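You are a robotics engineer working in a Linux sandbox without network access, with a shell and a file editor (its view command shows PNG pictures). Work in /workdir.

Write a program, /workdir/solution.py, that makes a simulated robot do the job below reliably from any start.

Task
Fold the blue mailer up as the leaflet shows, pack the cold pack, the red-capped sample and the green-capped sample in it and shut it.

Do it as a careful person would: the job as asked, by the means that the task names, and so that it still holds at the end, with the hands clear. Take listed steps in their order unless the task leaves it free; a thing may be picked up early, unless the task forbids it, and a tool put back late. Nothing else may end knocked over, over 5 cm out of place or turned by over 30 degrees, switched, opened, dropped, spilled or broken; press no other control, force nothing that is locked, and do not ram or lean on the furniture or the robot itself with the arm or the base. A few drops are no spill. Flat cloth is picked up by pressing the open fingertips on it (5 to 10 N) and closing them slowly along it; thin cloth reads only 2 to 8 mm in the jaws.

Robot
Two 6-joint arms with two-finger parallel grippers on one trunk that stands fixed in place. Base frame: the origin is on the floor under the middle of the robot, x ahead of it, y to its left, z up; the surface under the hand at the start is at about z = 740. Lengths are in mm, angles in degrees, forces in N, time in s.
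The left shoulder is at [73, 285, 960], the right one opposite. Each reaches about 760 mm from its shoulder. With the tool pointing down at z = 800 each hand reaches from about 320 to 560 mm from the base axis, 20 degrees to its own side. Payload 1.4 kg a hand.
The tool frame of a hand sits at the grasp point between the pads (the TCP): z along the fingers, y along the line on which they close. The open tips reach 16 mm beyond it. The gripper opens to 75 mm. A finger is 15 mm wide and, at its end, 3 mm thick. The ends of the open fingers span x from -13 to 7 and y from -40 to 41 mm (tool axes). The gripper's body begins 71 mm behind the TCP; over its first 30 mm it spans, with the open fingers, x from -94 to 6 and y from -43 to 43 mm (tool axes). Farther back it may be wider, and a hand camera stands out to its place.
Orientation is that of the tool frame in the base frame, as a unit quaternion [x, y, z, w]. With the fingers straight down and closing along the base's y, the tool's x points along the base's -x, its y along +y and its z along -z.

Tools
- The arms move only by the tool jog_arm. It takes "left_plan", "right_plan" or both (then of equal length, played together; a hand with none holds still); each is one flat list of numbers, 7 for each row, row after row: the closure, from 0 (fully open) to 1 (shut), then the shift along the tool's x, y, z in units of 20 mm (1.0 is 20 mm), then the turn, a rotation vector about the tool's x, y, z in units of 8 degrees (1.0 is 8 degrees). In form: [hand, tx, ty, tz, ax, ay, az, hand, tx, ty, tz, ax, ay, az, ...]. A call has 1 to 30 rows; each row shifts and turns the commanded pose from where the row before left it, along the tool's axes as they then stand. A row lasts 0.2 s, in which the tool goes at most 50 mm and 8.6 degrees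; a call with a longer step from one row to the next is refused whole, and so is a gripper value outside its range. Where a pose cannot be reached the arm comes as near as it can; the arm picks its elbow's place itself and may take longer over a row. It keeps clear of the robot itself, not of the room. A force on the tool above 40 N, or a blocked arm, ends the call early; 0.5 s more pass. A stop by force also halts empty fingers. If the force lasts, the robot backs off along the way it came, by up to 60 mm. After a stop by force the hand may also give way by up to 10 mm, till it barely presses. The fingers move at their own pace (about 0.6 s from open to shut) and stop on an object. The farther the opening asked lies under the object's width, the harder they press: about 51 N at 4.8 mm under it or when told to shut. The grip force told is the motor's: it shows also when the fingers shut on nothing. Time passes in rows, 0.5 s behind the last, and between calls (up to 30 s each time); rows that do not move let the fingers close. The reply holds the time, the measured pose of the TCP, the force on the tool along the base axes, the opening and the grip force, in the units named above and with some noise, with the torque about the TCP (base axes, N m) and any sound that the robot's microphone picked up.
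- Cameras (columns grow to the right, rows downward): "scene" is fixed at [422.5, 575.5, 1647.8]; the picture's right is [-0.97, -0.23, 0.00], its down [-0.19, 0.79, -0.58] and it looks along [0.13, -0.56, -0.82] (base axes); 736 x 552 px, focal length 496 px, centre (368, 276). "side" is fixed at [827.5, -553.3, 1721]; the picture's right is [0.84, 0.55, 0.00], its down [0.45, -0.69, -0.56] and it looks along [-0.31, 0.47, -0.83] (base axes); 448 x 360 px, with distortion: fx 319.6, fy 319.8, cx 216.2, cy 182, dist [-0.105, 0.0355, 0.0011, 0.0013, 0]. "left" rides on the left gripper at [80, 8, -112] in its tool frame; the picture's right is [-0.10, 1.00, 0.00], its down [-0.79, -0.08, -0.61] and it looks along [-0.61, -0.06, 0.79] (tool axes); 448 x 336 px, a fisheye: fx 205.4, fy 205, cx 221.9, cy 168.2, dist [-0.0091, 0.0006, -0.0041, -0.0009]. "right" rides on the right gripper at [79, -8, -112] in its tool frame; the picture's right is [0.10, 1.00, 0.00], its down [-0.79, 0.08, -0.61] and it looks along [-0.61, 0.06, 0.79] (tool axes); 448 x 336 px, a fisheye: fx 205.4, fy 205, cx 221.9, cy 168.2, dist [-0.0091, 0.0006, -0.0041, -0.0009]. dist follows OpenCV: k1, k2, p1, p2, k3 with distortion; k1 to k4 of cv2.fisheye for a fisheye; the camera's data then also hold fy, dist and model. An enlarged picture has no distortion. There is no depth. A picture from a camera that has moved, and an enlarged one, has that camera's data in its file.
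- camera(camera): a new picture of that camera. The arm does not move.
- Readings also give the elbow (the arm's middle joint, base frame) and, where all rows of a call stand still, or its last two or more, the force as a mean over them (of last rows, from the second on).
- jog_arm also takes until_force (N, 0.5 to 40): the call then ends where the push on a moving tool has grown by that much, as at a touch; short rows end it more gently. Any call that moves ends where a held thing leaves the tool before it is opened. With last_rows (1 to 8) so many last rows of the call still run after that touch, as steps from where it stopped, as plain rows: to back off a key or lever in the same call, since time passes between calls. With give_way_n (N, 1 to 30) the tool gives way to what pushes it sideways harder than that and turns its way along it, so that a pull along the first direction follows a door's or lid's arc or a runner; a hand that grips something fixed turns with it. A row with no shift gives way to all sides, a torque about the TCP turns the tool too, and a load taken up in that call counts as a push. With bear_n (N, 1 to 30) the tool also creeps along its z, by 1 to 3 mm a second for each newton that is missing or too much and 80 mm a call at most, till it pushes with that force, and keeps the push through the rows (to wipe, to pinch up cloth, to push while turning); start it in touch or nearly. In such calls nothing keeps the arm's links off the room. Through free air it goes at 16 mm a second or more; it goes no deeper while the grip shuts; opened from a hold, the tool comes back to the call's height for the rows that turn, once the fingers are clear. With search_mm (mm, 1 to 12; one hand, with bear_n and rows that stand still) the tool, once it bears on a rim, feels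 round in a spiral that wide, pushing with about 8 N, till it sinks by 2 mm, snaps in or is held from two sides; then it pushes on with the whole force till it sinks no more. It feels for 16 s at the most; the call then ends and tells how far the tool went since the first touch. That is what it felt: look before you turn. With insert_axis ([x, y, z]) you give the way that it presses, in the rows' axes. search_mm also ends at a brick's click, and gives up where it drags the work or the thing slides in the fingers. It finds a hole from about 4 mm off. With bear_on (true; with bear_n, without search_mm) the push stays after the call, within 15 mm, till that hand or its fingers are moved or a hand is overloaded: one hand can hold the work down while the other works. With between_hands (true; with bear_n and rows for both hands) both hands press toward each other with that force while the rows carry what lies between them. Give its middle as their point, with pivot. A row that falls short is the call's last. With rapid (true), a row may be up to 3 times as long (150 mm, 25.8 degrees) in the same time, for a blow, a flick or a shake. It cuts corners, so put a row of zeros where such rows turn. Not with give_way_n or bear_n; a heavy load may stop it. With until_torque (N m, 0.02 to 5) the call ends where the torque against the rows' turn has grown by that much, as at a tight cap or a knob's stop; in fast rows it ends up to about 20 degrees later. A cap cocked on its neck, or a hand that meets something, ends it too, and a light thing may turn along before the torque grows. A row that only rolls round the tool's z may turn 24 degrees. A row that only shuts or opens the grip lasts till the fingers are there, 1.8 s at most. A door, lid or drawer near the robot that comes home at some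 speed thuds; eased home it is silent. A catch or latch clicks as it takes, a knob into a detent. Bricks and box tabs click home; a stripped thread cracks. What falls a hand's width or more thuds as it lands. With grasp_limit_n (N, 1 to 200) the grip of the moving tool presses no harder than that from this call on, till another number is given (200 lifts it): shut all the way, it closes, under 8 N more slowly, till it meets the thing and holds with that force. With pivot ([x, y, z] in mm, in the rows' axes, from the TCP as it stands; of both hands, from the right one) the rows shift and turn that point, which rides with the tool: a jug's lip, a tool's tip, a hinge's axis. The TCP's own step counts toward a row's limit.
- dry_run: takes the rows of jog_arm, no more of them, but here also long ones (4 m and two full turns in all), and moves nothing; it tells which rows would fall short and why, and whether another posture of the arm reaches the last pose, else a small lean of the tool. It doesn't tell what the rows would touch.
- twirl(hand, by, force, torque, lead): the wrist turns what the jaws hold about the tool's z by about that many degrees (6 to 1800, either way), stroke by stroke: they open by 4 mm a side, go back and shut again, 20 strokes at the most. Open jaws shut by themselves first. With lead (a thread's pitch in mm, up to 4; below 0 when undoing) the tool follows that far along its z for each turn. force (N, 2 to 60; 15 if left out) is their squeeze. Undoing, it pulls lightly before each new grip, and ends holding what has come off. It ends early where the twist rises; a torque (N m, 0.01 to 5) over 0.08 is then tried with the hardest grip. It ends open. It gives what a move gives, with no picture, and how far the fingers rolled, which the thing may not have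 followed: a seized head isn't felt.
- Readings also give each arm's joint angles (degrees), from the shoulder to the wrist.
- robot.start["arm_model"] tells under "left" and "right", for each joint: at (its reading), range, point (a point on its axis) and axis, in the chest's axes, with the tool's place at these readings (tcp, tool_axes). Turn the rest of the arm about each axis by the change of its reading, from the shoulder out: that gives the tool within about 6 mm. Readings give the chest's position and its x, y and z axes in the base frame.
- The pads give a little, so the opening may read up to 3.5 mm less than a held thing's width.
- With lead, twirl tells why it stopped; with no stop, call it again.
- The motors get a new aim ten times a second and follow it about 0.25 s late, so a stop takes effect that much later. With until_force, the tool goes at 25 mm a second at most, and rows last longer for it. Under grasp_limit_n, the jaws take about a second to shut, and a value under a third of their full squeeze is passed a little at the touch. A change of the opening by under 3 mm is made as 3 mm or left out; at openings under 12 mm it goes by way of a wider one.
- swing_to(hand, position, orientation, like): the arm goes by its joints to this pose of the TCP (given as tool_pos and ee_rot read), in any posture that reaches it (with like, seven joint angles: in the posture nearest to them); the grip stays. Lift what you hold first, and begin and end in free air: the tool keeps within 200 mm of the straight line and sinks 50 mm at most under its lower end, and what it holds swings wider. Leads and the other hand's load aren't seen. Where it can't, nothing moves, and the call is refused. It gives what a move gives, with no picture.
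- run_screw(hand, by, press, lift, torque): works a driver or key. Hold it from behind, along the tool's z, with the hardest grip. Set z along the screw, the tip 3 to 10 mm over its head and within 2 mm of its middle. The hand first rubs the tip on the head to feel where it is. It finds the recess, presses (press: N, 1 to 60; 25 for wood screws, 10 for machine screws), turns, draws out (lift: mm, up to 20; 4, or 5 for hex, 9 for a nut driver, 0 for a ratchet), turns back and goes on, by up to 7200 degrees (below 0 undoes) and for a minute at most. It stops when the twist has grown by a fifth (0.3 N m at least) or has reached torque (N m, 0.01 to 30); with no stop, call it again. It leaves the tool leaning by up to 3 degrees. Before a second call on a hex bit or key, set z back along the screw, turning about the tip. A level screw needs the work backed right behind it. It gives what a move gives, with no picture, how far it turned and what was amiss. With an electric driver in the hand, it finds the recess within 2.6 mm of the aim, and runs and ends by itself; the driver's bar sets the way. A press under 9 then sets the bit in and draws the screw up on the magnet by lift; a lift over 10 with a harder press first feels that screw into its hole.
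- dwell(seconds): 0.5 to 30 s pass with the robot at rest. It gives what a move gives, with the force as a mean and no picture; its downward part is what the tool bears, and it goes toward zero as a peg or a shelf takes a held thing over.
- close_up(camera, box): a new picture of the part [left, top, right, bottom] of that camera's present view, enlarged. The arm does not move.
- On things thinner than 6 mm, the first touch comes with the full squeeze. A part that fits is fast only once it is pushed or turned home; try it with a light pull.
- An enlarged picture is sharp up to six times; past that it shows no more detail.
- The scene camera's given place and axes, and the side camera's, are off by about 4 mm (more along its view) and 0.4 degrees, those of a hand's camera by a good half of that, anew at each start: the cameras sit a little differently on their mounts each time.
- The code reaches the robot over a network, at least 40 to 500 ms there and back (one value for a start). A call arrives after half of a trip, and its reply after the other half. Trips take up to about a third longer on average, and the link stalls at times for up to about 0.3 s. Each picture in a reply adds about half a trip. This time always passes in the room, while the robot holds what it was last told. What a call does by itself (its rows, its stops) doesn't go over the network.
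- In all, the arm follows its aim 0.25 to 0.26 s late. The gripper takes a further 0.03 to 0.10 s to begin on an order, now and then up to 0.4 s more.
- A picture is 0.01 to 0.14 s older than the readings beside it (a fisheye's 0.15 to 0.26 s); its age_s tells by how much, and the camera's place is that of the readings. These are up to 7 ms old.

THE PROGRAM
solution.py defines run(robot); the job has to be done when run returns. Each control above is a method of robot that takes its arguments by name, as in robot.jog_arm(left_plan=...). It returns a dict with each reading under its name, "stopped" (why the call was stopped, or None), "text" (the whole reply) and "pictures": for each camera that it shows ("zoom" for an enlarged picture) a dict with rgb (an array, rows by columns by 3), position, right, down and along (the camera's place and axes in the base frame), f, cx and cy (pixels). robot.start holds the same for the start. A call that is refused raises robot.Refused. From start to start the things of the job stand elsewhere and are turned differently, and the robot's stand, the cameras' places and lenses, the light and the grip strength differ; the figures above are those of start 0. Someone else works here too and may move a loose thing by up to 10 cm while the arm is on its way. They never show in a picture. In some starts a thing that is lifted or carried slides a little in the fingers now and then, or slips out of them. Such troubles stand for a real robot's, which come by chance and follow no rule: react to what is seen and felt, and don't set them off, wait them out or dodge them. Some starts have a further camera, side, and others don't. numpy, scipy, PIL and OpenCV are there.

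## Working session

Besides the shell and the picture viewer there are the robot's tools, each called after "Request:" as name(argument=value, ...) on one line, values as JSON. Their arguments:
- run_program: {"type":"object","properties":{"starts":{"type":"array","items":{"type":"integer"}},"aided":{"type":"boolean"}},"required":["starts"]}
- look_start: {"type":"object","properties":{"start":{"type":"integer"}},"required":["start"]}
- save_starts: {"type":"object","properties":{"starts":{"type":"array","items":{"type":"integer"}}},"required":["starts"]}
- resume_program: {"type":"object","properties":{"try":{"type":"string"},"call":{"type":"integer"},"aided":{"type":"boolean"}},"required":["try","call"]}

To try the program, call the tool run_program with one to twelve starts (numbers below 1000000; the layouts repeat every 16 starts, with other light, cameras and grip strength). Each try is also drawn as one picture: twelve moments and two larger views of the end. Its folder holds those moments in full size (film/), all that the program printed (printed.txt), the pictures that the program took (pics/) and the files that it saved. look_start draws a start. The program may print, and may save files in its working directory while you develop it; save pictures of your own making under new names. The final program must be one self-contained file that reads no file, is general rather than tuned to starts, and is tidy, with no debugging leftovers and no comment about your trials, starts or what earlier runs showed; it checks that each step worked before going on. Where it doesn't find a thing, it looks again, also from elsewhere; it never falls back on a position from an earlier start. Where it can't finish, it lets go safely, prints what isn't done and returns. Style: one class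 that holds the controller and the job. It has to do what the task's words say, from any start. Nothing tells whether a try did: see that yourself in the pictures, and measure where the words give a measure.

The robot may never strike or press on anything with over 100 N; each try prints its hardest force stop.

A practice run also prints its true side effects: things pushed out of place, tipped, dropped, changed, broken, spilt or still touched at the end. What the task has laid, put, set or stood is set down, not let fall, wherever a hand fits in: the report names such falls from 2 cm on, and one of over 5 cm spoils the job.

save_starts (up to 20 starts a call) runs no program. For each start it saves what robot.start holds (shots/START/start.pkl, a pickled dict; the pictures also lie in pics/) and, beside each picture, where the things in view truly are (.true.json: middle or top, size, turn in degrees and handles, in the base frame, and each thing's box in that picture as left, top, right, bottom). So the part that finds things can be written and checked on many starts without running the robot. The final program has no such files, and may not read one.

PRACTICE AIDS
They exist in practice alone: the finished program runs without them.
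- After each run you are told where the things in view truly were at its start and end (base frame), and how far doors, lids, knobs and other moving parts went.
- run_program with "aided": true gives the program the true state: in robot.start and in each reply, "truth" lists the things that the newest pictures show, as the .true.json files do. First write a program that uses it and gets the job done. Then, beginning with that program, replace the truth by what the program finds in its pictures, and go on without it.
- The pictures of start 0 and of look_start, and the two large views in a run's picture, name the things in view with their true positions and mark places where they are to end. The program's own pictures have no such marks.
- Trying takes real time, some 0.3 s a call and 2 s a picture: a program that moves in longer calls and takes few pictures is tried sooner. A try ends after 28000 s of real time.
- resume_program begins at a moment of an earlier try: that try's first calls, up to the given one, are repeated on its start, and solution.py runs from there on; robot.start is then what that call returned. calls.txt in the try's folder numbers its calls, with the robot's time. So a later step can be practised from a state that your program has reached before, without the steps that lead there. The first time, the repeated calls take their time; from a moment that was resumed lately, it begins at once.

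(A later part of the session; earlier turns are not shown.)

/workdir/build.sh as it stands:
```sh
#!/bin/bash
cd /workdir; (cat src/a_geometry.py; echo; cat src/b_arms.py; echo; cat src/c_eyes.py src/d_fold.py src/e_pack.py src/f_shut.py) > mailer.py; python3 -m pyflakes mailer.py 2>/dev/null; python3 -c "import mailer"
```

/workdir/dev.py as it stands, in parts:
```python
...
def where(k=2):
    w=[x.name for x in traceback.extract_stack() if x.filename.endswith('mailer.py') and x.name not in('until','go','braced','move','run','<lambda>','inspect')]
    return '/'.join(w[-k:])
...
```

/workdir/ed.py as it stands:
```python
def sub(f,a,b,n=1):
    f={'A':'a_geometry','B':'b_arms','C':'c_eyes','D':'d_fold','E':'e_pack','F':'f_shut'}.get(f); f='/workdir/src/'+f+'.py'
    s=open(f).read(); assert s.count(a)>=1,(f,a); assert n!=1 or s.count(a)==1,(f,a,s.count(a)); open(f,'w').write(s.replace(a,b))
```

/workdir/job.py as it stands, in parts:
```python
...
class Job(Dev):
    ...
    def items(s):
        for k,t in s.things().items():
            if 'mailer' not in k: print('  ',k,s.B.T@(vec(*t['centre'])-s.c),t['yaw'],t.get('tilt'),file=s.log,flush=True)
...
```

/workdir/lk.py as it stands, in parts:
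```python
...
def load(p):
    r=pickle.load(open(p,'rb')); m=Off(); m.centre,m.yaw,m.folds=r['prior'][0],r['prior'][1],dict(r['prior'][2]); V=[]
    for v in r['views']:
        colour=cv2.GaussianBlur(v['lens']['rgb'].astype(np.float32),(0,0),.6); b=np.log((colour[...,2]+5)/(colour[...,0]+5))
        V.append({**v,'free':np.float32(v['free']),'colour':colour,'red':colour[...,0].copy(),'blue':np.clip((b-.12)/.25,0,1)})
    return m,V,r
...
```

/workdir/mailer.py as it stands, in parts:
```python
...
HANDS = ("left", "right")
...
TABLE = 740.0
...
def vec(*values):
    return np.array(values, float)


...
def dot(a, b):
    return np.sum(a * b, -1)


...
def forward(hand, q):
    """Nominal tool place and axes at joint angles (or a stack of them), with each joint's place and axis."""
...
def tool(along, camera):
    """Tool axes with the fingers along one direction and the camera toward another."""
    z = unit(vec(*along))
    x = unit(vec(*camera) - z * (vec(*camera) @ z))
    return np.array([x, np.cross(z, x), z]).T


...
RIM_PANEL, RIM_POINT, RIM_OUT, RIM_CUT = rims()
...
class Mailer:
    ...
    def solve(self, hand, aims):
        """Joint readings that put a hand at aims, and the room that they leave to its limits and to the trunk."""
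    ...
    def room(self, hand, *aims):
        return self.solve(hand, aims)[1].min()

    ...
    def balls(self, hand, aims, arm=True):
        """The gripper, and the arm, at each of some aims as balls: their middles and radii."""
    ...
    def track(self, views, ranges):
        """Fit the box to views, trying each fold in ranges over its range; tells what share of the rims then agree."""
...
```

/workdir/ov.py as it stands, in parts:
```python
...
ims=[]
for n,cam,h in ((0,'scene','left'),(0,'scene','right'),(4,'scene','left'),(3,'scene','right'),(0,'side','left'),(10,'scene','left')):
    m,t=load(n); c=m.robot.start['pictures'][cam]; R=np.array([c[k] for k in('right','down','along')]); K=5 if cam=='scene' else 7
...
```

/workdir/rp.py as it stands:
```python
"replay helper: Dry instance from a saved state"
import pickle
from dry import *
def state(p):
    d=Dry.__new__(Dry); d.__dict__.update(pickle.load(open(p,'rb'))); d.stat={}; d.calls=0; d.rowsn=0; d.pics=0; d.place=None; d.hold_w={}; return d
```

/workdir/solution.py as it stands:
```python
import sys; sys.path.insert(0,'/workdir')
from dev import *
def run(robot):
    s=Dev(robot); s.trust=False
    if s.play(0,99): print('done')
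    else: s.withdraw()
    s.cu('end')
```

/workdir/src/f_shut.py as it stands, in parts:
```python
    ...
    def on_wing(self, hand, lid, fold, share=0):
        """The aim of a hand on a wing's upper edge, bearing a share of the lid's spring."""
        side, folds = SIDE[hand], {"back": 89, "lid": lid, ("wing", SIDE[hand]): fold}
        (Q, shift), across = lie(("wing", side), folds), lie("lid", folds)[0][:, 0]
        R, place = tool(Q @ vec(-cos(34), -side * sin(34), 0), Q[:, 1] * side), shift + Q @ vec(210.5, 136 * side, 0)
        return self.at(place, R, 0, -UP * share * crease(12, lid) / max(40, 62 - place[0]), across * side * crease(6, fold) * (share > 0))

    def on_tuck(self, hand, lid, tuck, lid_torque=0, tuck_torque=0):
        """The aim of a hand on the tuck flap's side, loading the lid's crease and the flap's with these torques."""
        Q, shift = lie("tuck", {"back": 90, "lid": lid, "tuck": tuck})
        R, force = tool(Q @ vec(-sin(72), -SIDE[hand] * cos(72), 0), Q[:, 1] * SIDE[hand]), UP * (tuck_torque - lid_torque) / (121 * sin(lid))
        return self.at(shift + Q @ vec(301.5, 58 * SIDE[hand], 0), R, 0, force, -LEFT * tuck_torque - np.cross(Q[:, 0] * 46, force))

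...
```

View /tmp/a.png

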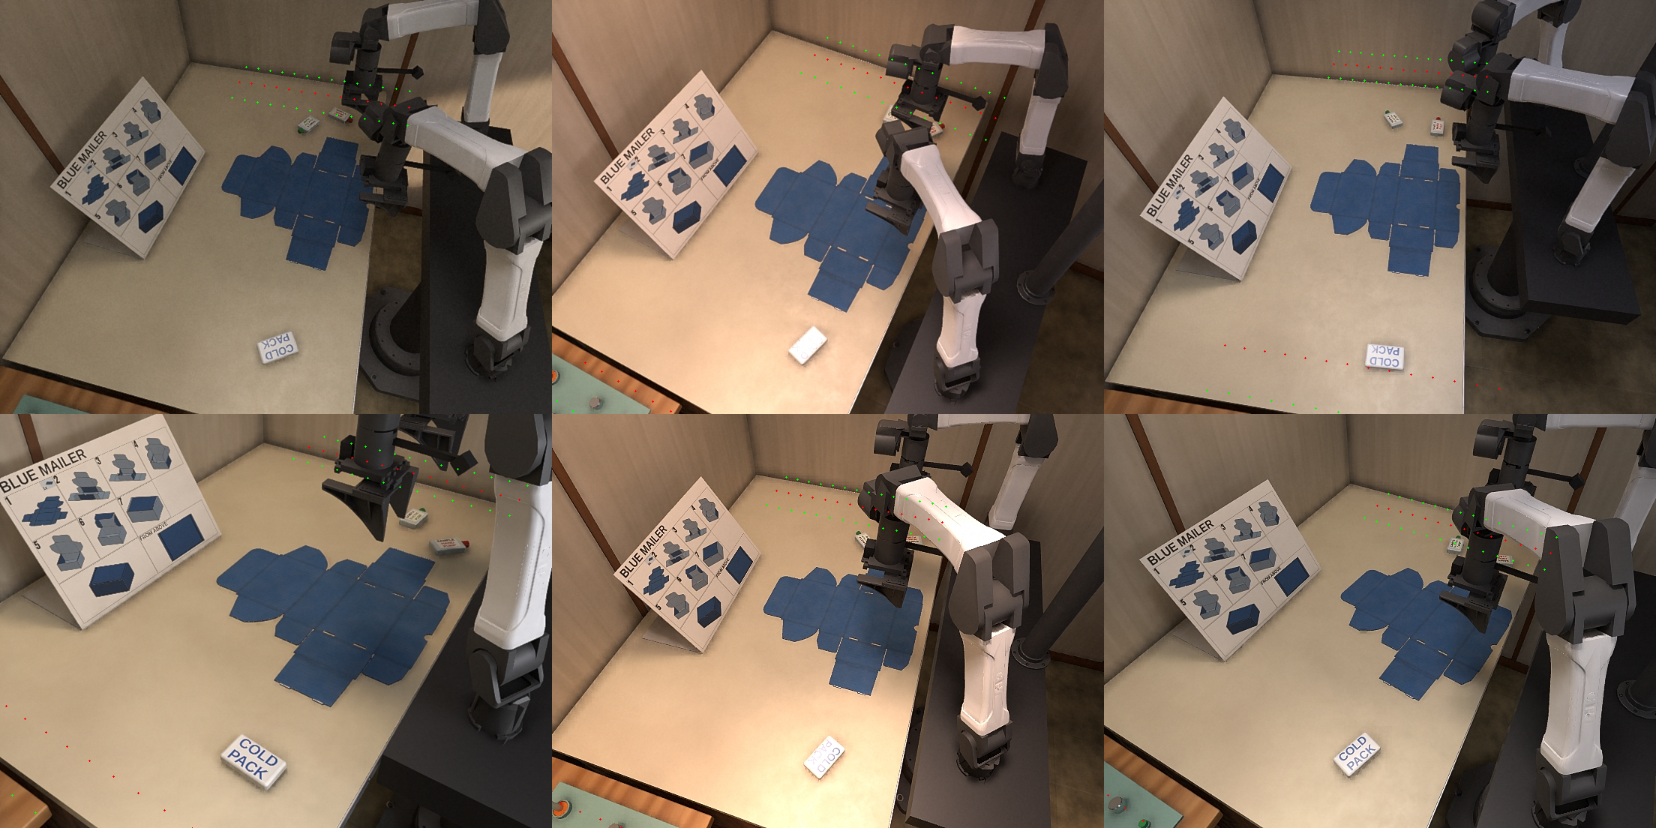

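```bash
cd /workdir && sed -i "s/,(10,'scene','left'))/,(13,'scene','left'))/" ov.py && python3 ov.py
```

```text
(no output)
```

View /tmp/a.png

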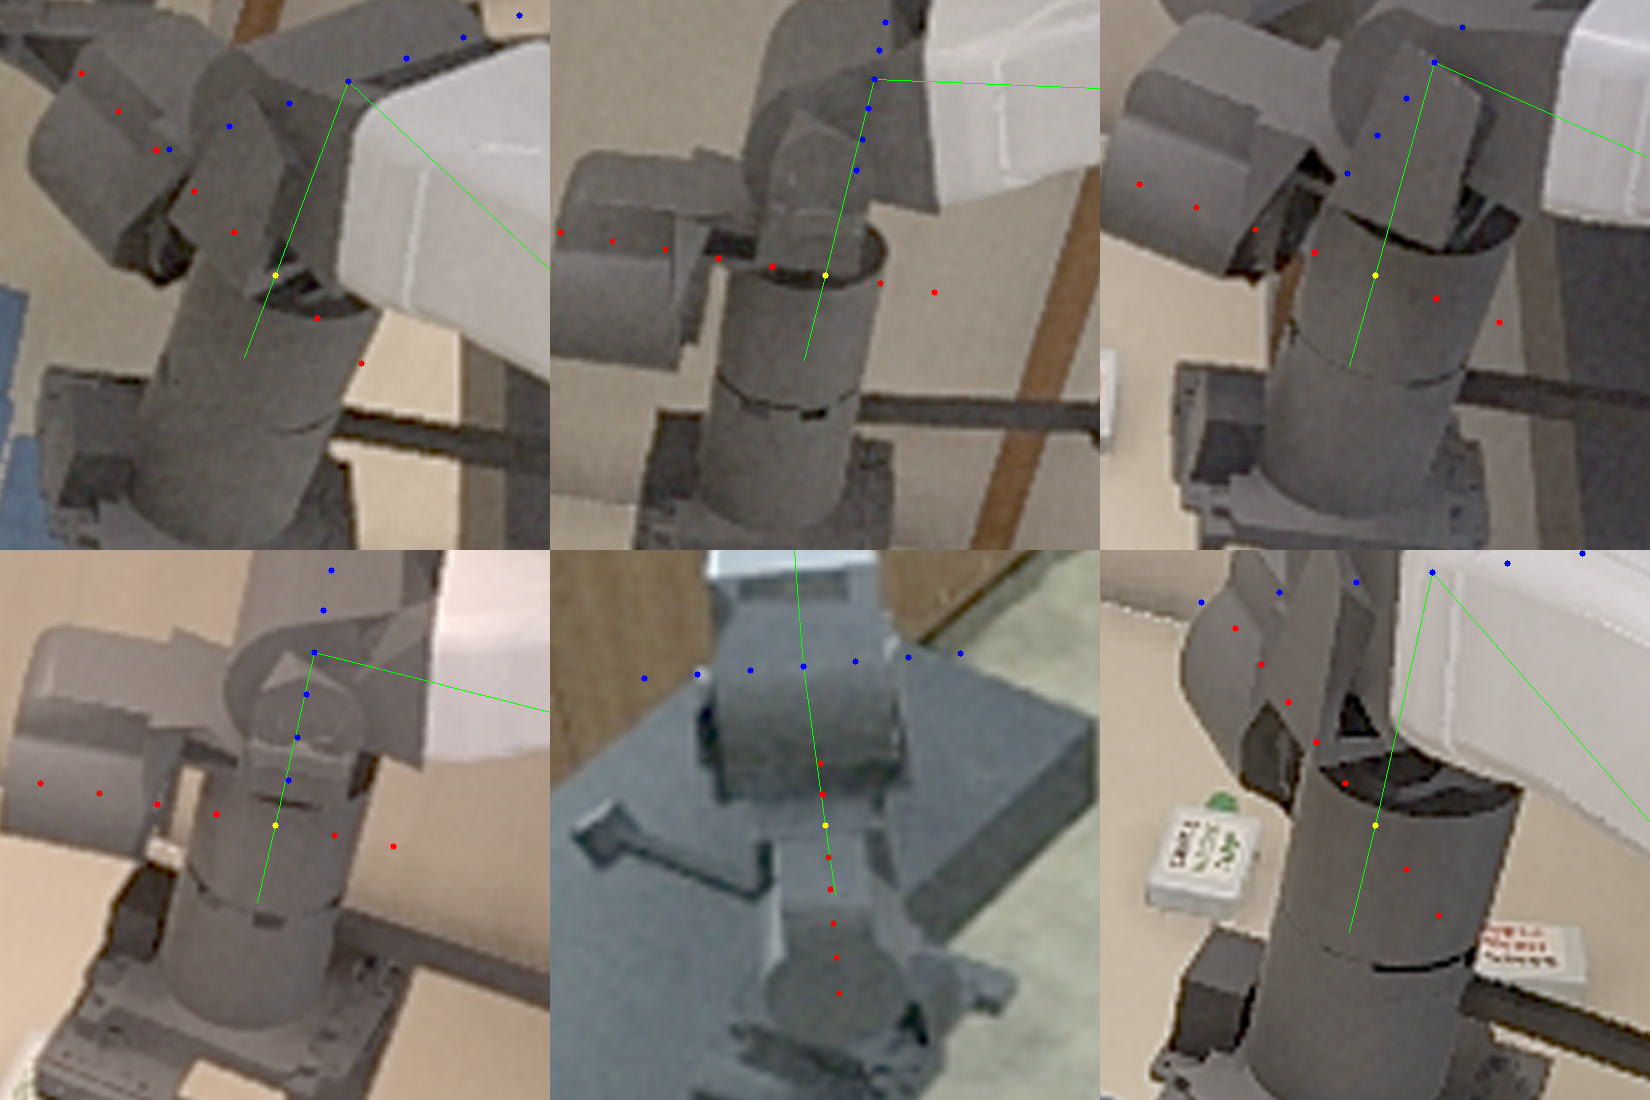

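```bash
cd /workdir && python3 - <<'E'
from ed import sub
sub('B','''            joints = [place[:, None] for place, _ in forward(hand, self.solve(hand, aims)[0])[2][1:5]]
            share = np.linspace(0, 1, 9)[:, None]
            middles = np.concatenate([middles, *(a + (b - a) * share for a, b in zip(joints, joints[1:]))], 1)
            radii = np.r_[radii, [40] * 27]
''','''            joints = forward(hand, self.solve(hand, aims)[0])[2]
            places = [place[:, None] for place, _ in joints[1:5]] + [(joints[4][0] + 78 * joints[4][1])[:, None]]
            share = np.linspace(0, 1, 9)[:, None]
            middles = np.concatenate([middles, *(a + (b - a) * share for a, b in zip(places, places[1:]))], 1)
            radii = np.r_[radii, [40] * 27, [35] * 9]
''')
E
./build.sh; python3 - <<'E'
from rp import *
def dist(d,A):
    B=[d.balls(h,[A[h]]) for h in HANDS]; D=norm(B[0][0][0][:,None]-B[1][0][0][None],axis=2)-B[0][1][:,None]-B[1][1]; i,j=np.unravel_index(D.argmin(),D.shape); n=len(B[0][1])
    return f'{D.min():.0f}({i-n},{j-n})'
for p in ('092_start1','092_start3','092_start4','092_start5','089_start2','089_start10'):
    d=state(f'runs/{p}/s8.pkl'); d.centre,d.yaw=vec(435,0,TABLE),0
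    print(p,[dist(d,{h:d.on_wing(h,l,f) for h in HANDS}) for l,f in ((0,80),(0,90),(0,94),(0,98),(10,98),(20,98),(42,98))], d.solve('left',[d.on_wing('left',0,98)])[0].round(), dist(d,dict(left=d.on_wing('left',42,96),right=d.on_tuck('right',41,0))))
E
```

```text
092_start1 ['68(-1,-1)', '23(-1,-1)', '5(-1,-1)', '-13(-1,-1)', '-13(-1,-1)', '-10(-1,-1)', '14(-1,-1)'] [[-38.  24.   4.  35.  23. -40.]] 5(-1,-168)
092_start3 ['74(-1,-1)', '28(-1,-1)', '9(-1,-1)', '-9(-1,-1)', '-11(-1,-1)', '-9(-1,-1)', '13(-1,-1)'] [[-34.  24.   5.  37.  23. -40.]] 9(-1,-168)
092_start4 ['87(-1,-1)', '41(-1,-1)', '22(-1,-1)', '4(-1,-1)', '3(-1,-1)', '4(-1,-1)', '29(-1,-1)'] [[-32.  24.   5.  37.  20. -36.]] 16(-1,-168)
092_start5 ['81(-1,-1)', '35(-1,-1)', '16(-1,-1)', '-2(-1,-1)', '-3(-1,-1)', '-1(-1,-1)', '22(-1,-1)'] [[-32.  24.   5.  38.  21. -38.]] 15(-1,-168)
089_start2 ['82(-1,-1)', '36(-1,-1)', '17(-1,-1)', '-2(-1,-1)', '-3(-1,-1)', '-1(-1,-1)', '23(-1,-1)'] [[-34.  24.   5.  34.  22. -42.]] 12(-1,-168)
089_start10 ['85(-1,-1)', '39(-1,-1)', '20(-1,-1)', '2(-1,-1)', '0(-1,-1)', '1(-1,-1)', '24(-1,-1)'] [[-33.  24.   4.  37.  22. -39.]] 14(-1,-168)
```

```bash
cd /workdir && python3 - <<'E'
from rp import *
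def dist(d,A):
    B=[d.balls(h,[A[h]]) for h in HANDS]; D=norm(B[0][0][0][:,None]-B[1][0][0][None],axis=2)-B[0][1][:,None]-B[1][1]; return D.min()
def on_wing(self,hand,lid,fold,lean,px=210.5,py=136):
    side, folds = SIDE[hand], {"back": 89, "lid": lid, ("wing", SIDE[hand]): fold}
    Q, shift = lie(("wing", side), folds)
    return self.at(shift + Q @ vec(px, py * side, 0),tool(Q @ vec(-cos(lean), -side * sin(lean), 0), Q[:, 1] * side))
d=state('runs/092_start1/s8.pkl')
for x,y,yaw in ((435,0,0),(480,0,0),(520,0,0),(560,0,0),(480,0,15),(480,60,0),(480,0,25)):
  for L in ((34,34),(42,42),(32,44),(44,32),(32,52),(52,32)):
    d.centre,d.yaw=vec(x,y,TABLE),yaw; S=[{h:on_wing(d,h,l,96,k) for h,k in zip(HANDS,L)} for l in (0,20,42)]
    print((x,y,yaw),L,[round(dist(d,A)) for A in S],'room',[round(min(d.room(h,A[h]) for h in HANDS)) for A in S],end=' | ' if L[0]!=52 and L!=(32,44) else '\n')
E
```

```text
(435, 0, 0) (34, 34) [-4, -1, 23] room [50, 42, 28] | (435, 0, 0) (42, 42) [-8, 0, 40] room [57, 42, 7] | (435, 0, 0) (32, 44) [-3, 4, 36] room [52, 40, 4]
(435, 0, 0) (44, 32) [16, 18, 45] room [47, 42, 1] | (435, 0, 0) (32, 52) [10, 19, 57] room [52, 35, -21] | (435, 0, 0) (52, 32) [30, 37, 65] room [47, 36, -24]
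(480, 0, 0) (34, 34) [2, 7, 32] room [47, 54, 30] | (480, 0, 0) (42, 42) [-1, 8, 45] room [60, 49, 9] | (480, 0, 0) (32, 44) [3, 11, 42] room [49, 47, 8]
(480, 0, 0) (44, 32) [21, 25, 51] room [44, 48, 4] | (480, 0, 0) (32, 52) [15, 25, 59] room [49, 42, -13] | (480, 0, 0) (52, 32) [32, 43, 65] room [44, 43, -17]
(520, 0, 0) (34, 34) [6, 12, 37] room [43, 57, 32] | (520, 0, 0) (42, 42) [3, 14, 48] room [57, 52, 13] | (520, 0, 0) (32, 44) [7, 17, 46] room [41, 51, 12]
(520, 0, 0) (44, 32) [24, 30, 55] room [40, 51, 8] | (520, 0, 0) (32, 52) [18, 29, 59] room [41, 46, -7] | (520, 0, 0) (52, 32) [34, 47, 65] room [40, 46, -11]
(560, 0, 0) (34, 34) [10, 17, 40] room [27, 59, 35] | (560, 0, 0) (42, 42) [7, 18, 49] room [45, 54, 17] | (560, 0, 0) (32, 44) [10, 21, 48] room [22, 53, 17]
(560, 0, 0) (44, 32) [27, 34, 57] room [24, 53, 13] | (560, 0, 0) (32, 52) [21, 33, 59] room [22, 49, -1] | (560, 0, 0) (52, 32) [35, 48, 65] room [24, 49, -5]
(480, 0, 15) (34, 34) [11, 12, 27] room [44, 42, 21] | (480, 0, 15) (42, 42) [7, 10, 40] room [53, 34, 6] | (480, 0, 15) (32, 44) [2, 5, 26] room [42, 44, 2]
(480, 0, 15) (44, 32) [14, 21, 54] room [47, 32, 14] | (480, 0, 15) (32, 52) [9, 14, 38] room [42, 39, -16] | (480, 0, 15) (52, 32) [18, 27, 65] room [44, 25, -14]
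(480, 60, 0) (34, 34) [3, 8, 32] room [39, 49, 21] | (480, 60, 0) (42, 42) [-1, 9, 45] room [52, 41, -1] | (480, 60, 0) (32, 44) [7, 15, 45] room [54, 42, 18]
(480, 60, 0) (44, 32) [19, 23, 48] room [36, 39, -6] | (480, 60, 0) (32, 52) [16, 27, 62] room [51, 37, -4] | (480, 60, 0) (52, 32) [36, 42, 65] room [36, 33, -27]
(480, 0, 25) (34, 34) [10, 10, 12] room [36, 36, 13] | (480, 0, 25) (42, 42) [6, 6, 10] room [42, 28, 5] | (480, 0, 25) (32, 44) [8, 5, 5] room [35, 38, 2]
(480, 0, 25) (44, 32) [6, 4, 9] room [44, 26, 3] | (480, 0, 25) (32, 52) [8, 6, 7] room [35, 38, -15] | (480, 0, 25) (52, 32) [13, 11, 65] room [39, 17, -44]
```

```bash
cd /workdir && ls runs/092_start1/look4[01]*; python3 - <<'E'
import glob,pickle
for p in sorted(glob.glob('/workdir/runs/092_start[14]/look4*.pkl')):
    r=pickle.load(open(p,'rb')); print(p[-22:],r['where'],r['t'])
E
```

```text
runs/092_start1/look403.pkl
runs/092_start1/look407.pkl
runs/092_start1/look413.pkl
092_start1/look403.pkl pack 814.9
092_start1/look407.pkl fold_wings/take/approach 824.3
092_start1/look413.pkl fold_wings 834.8
092_start1/look422.pkl fold_wings 846.6
092_start1/look433.pkl crease_lid/take/approach 864.8
092_start4/look401.pkl pack/stow/put 805.3
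092_start4/look414.pkl pack 827.6
092_start4/look418.pkl fold_wings/take/approach 837.4
092_start4/look424.pkl fold_wings 847.0
092_start4/look428.pkl fold_wings 857.8
092_start4/look435.pkl crease_lid/take/approach 870.5
092_start4/look445.pkl crease_lid 887.8
092_start4/look448.pkl crease_lid 892.0
092_start4/look457.pkl crease_lid/bend 921.4
```

```bash
cd /workdir && python3 lk.py '092_start1/look407 092_start4/look448' d
```

```text
092 407 fold_wings/take/approach 0.49 d[0.5 -1.0] 0.0 B 93/89? lt 84/92 li 92/87?
092 448 crease_lid 0.64 d[-0.2 -4.4] -0.2 lt 84/92?
```

View /tmp/a.png

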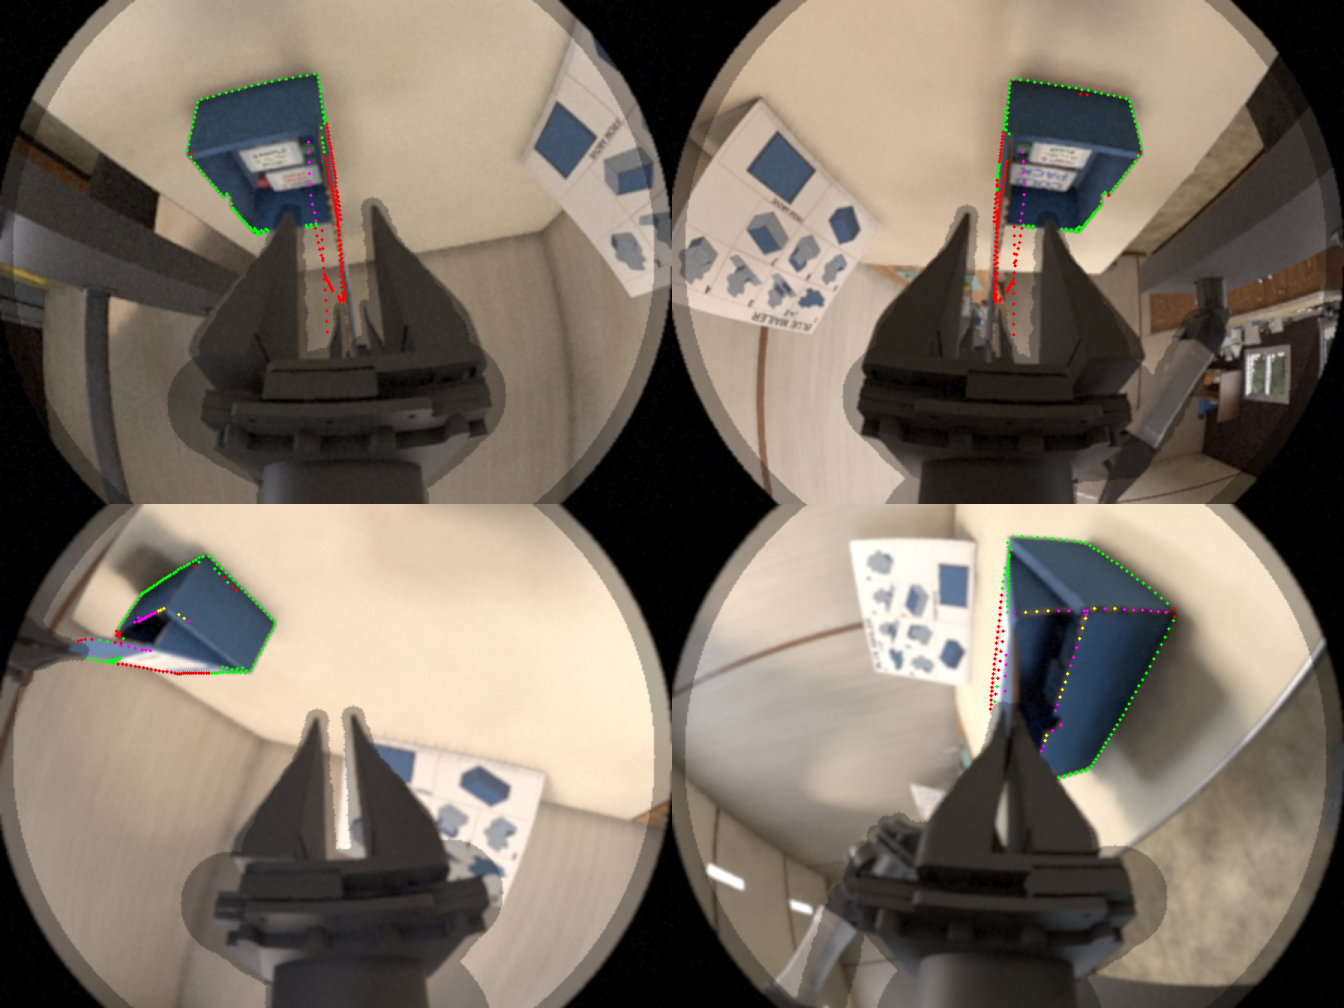

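```bash
cd /workdir && cat > lks.py <<'E'
"lks.py GLOB: tracker statistics"
from lk import *
from multiprocessing import Pool
def one(p):
    m,V,r=load(p); sc=m.track(V,r['ranges']); c,y,tf,fresh,_=r['truth']
    return p,r['where'],sc,norm((m.centre-c)[:2]),abs(m.yaw-y),max([abs(m.folds[k]-tf[k]) for k in r['ranges'] if k in fresh]+[0])
if __name__=='__main__':
    P=sorted(sum((glob.glob('runs/'+g+'.pkl') for g in sys.argv[1].split()),[])); R=Pool(2).map(one,P); W={}
    for r in R: W.setdefault(r[1],[]).append(r[2:])
    for w,v in W.items():
        v=np.array(v)
        if v[:,0].min()<.7 or v[:,1].max()>3 or v[:,3].max()>6: print(f'{w:38s} n{len(v)} share {v[:,0].min():.2f}/{np.median(v[:,0]):.2f} d {np.median(v[:,1]):.1f}/{v[:,1].max():.1f} yaw {v[:,2].max():.1f} fold {v[:,3].max():.0f}')
    v=np.array([r[2:] for r in R]); print(len(v),v.mean(0).round(3))
E
python3 lks.py '092*/look* 089*/look*'; python3 - <<'E'
from ed import sub
sub('C','''        shown = (own > 1 - 2.5 / distance) & np.isfinite(inside) & (~line | RIM_CUT & (dot(out, ray) < -.3))
''','''        shown = (own > 1 - 2.5 / distance) & np.isfinite(inside)
        shown &= np.where(line, RIM_CUT & (dot(out, ray) < -.3), abs(dot(normal, ray)) > .15)
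''')
E
./build.sh;  python3 lks.py '092*/look* 089*/look*'
```

```text
lift/hold/approach                     n14 share 0.67/0.85 d 0.9/1.5 yaw 0.4 fold 0
raise_sides/raise_side/lift            n14 share 0.64/0.82 d 1.8/4.6 yaw 0.4 fold 16
raise_sides/nudge/push_front           n7 share 0.73/0.78 d 2.0/3.3 yaw 0.5 fold 3
raise_back/turn_to                     n14 share 0.68/0.79 d 1.7/2.9 yaw 0.9 fold 1
roll_sides                             n14 share 0.71/0.86 d 1.4/3.4 yaw 0.4 fold 1
fold_wings                             n11 share 0.42/0.74 d 1.8/3.3 yaw 1.1 fold 30
crease_lid                             n8 share 0.64/0.80 d 3.0/4.5 yaw 0.5 fold 3
crease_tuck/push                       n2 share 0.39/0.62 d 15.9/31.1 yaw 18.2 fold 2
take_back_ear/take/approach            n12 share 0.72/0.82 d 1.1/3.1 yaw 0.8 fold 0
fold_wings/take/approach               n4 share 0.49/0.57 d 1.1/1.3 yaw 0.4 fold 0
crease_lid/take/approach               n3 share 0.12/0.40 d 1.7/20.8 yaw 15.9 fold 0
275 [0.8 1.4 0.3 0.9]
raise_front/push/push_front            n7 share 0.83/0.85 d 1.3/1.9 yaw 0.3 fold 16
fold_ears/fold_front_ear/push          n14 share 0.81/0.85 d 1.2/2.6 yaw 0.3 fold 14
raise_sides/raise_side/lift            n14 share 0.67/0.84 d 2.5/4.3 yaw 0.4 fold 6
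raise_sides/nudge/push_front           n7 share 0.78/0.84 d 2.7/3.6 yaw 0.4 fold 2
roll_sides                             n14 share 0.81/0.87 d 1.4/3.5 yaw 0.5 fold 1
fold_wings                             n11 share 0.44/0.79 d 1.6/2.7 yaw 1.1 fold 30
crease_lid                             n8 share 0.71/0.82 d 1.2/3.8 yaw 0.3 fold 14
crease_tuck/push                       n2 share 0.36/0.61 d 16.1/31.5 yaw 17.8 fold 6
take_back_ear/take/approach            n12 share 0.76/0.86 d 0.8/3.0 yaw 0.8 fold 0
crease_lid/take/approach               n3 share 0.11/0.41 d 1.7/19.3 yaw 14.2 fold 0
275 [0.8 1.4 0.3 1. ]
```

```bash
cd /workdir; wc -l src/*.py; cat build.sh full.sh go.sh
```

```text
Fingers thicken OUTWARD (23 at base); racks cross the middle. In-box hand centre |y|<=38. Wings go down at y=+-71..88 -> keep items within |y|<=62: 2+1 stack. Tuck window 104..113.6 (stop = wings' front edges). Box+items only ~2.2N: every lid op needs holder or self-balanced force. Side posture roll=-90 (camera down, blade up) has good reach at rise 30-45.
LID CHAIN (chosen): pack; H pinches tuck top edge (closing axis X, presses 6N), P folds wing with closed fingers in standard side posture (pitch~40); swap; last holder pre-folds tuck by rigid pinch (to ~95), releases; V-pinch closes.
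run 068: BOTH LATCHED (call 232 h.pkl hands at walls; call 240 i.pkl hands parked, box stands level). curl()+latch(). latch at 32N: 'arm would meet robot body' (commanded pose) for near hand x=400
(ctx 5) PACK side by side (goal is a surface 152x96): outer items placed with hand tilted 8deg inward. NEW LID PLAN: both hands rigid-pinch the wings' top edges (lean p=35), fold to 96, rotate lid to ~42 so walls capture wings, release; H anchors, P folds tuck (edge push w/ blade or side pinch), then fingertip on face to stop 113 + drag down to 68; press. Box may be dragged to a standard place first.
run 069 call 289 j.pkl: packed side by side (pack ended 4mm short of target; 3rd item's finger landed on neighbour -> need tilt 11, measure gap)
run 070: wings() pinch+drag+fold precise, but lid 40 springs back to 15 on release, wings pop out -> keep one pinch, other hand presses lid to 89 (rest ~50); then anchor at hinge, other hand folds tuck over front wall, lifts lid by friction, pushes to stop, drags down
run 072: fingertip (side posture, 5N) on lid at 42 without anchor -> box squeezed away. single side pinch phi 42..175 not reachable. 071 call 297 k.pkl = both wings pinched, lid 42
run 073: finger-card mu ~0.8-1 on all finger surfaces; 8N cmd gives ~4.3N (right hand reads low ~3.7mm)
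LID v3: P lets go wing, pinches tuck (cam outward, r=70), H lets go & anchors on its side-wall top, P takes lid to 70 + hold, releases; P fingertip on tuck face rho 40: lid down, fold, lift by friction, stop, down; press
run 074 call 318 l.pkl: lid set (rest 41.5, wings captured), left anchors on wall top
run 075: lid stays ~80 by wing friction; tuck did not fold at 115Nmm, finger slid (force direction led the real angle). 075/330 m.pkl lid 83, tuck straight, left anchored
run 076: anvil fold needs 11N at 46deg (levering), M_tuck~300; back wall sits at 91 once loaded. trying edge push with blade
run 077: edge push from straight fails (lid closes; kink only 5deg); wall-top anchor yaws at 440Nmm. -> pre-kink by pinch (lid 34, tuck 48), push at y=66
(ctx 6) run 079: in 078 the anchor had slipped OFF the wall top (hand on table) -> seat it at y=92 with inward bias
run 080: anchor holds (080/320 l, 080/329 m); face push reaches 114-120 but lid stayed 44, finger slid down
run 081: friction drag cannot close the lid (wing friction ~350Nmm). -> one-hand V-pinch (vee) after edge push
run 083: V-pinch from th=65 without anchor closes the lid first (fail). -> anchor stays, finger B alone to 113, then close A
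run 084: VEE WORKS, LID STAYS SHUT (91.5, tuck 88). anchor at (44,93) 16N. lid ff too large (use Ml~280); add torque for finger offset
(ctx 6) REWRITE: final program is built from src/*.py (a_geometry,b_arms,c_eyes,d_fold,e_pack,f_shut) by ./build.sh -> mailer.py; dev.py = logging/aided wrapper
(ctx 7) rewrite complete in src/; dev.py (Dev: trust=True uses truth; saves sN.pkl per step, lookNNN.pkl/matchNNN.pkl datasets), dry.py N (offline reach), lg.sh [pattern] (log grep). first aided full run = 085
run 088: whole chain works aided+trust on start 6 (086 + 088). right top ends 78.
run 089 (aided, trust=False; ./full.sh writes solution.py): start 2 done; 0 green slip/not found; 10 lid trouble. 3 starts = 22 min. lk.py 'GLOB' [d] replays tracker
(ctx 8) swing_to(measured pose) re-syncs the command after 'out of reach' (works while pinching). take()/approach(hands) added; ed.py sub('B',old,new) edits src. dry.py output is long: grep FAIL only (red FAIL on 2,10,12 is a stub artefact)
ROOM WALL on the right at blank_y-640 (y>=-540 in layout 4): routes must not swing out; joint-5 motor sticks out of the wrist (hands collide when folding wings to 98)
  309 src/a_geometry.py
  251 src/b_arms.py
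  238 src/c_eyes.py
  325 src/d_fold.py
  134 src/e_pack.py
  182 src/f_shut.py
 1439 total
#!/bin/bash
cd /workdir; (cat src/a_geometry.py; echo; cat src/b_arms.py; echo; cat src/c_eyes.py src/d_fold.py src/e_pack.py src/f_shut.py) > mailer.py; python3 -m pyflakes mailer.py 2>/dev/null; python3 -c "import mailer"
#!/bin/bash
cat > /workdir/solution.py <<X
import sys; sys.path.insert(0,'/workdir')
from dev import *
def run(robot):
    s=Dev(robot); s.trust=${1:-False}
    if s.play(0,${2:-99}): print('done')
    else: s.withdraw()
    s.cu('end')
X
#!/bin/bash
# go.sh RUN STEP [last] [trust] -> writes solution.py resuming from saved state
r=$(ls -d /workdir/runs/$1*/); cat > /workdir/solution.py <<X
import sys; sys.path.insert(0,'/workdir')
from dev import *
def run(robot):
    s=Dev(robot,'${r}s$2.pkl'); s.trust=${4:-True}
    s.play($2,${3:-99})
X
grep "saved s$2 " $r/log.txt; tail -1 $r/calls.txt
```

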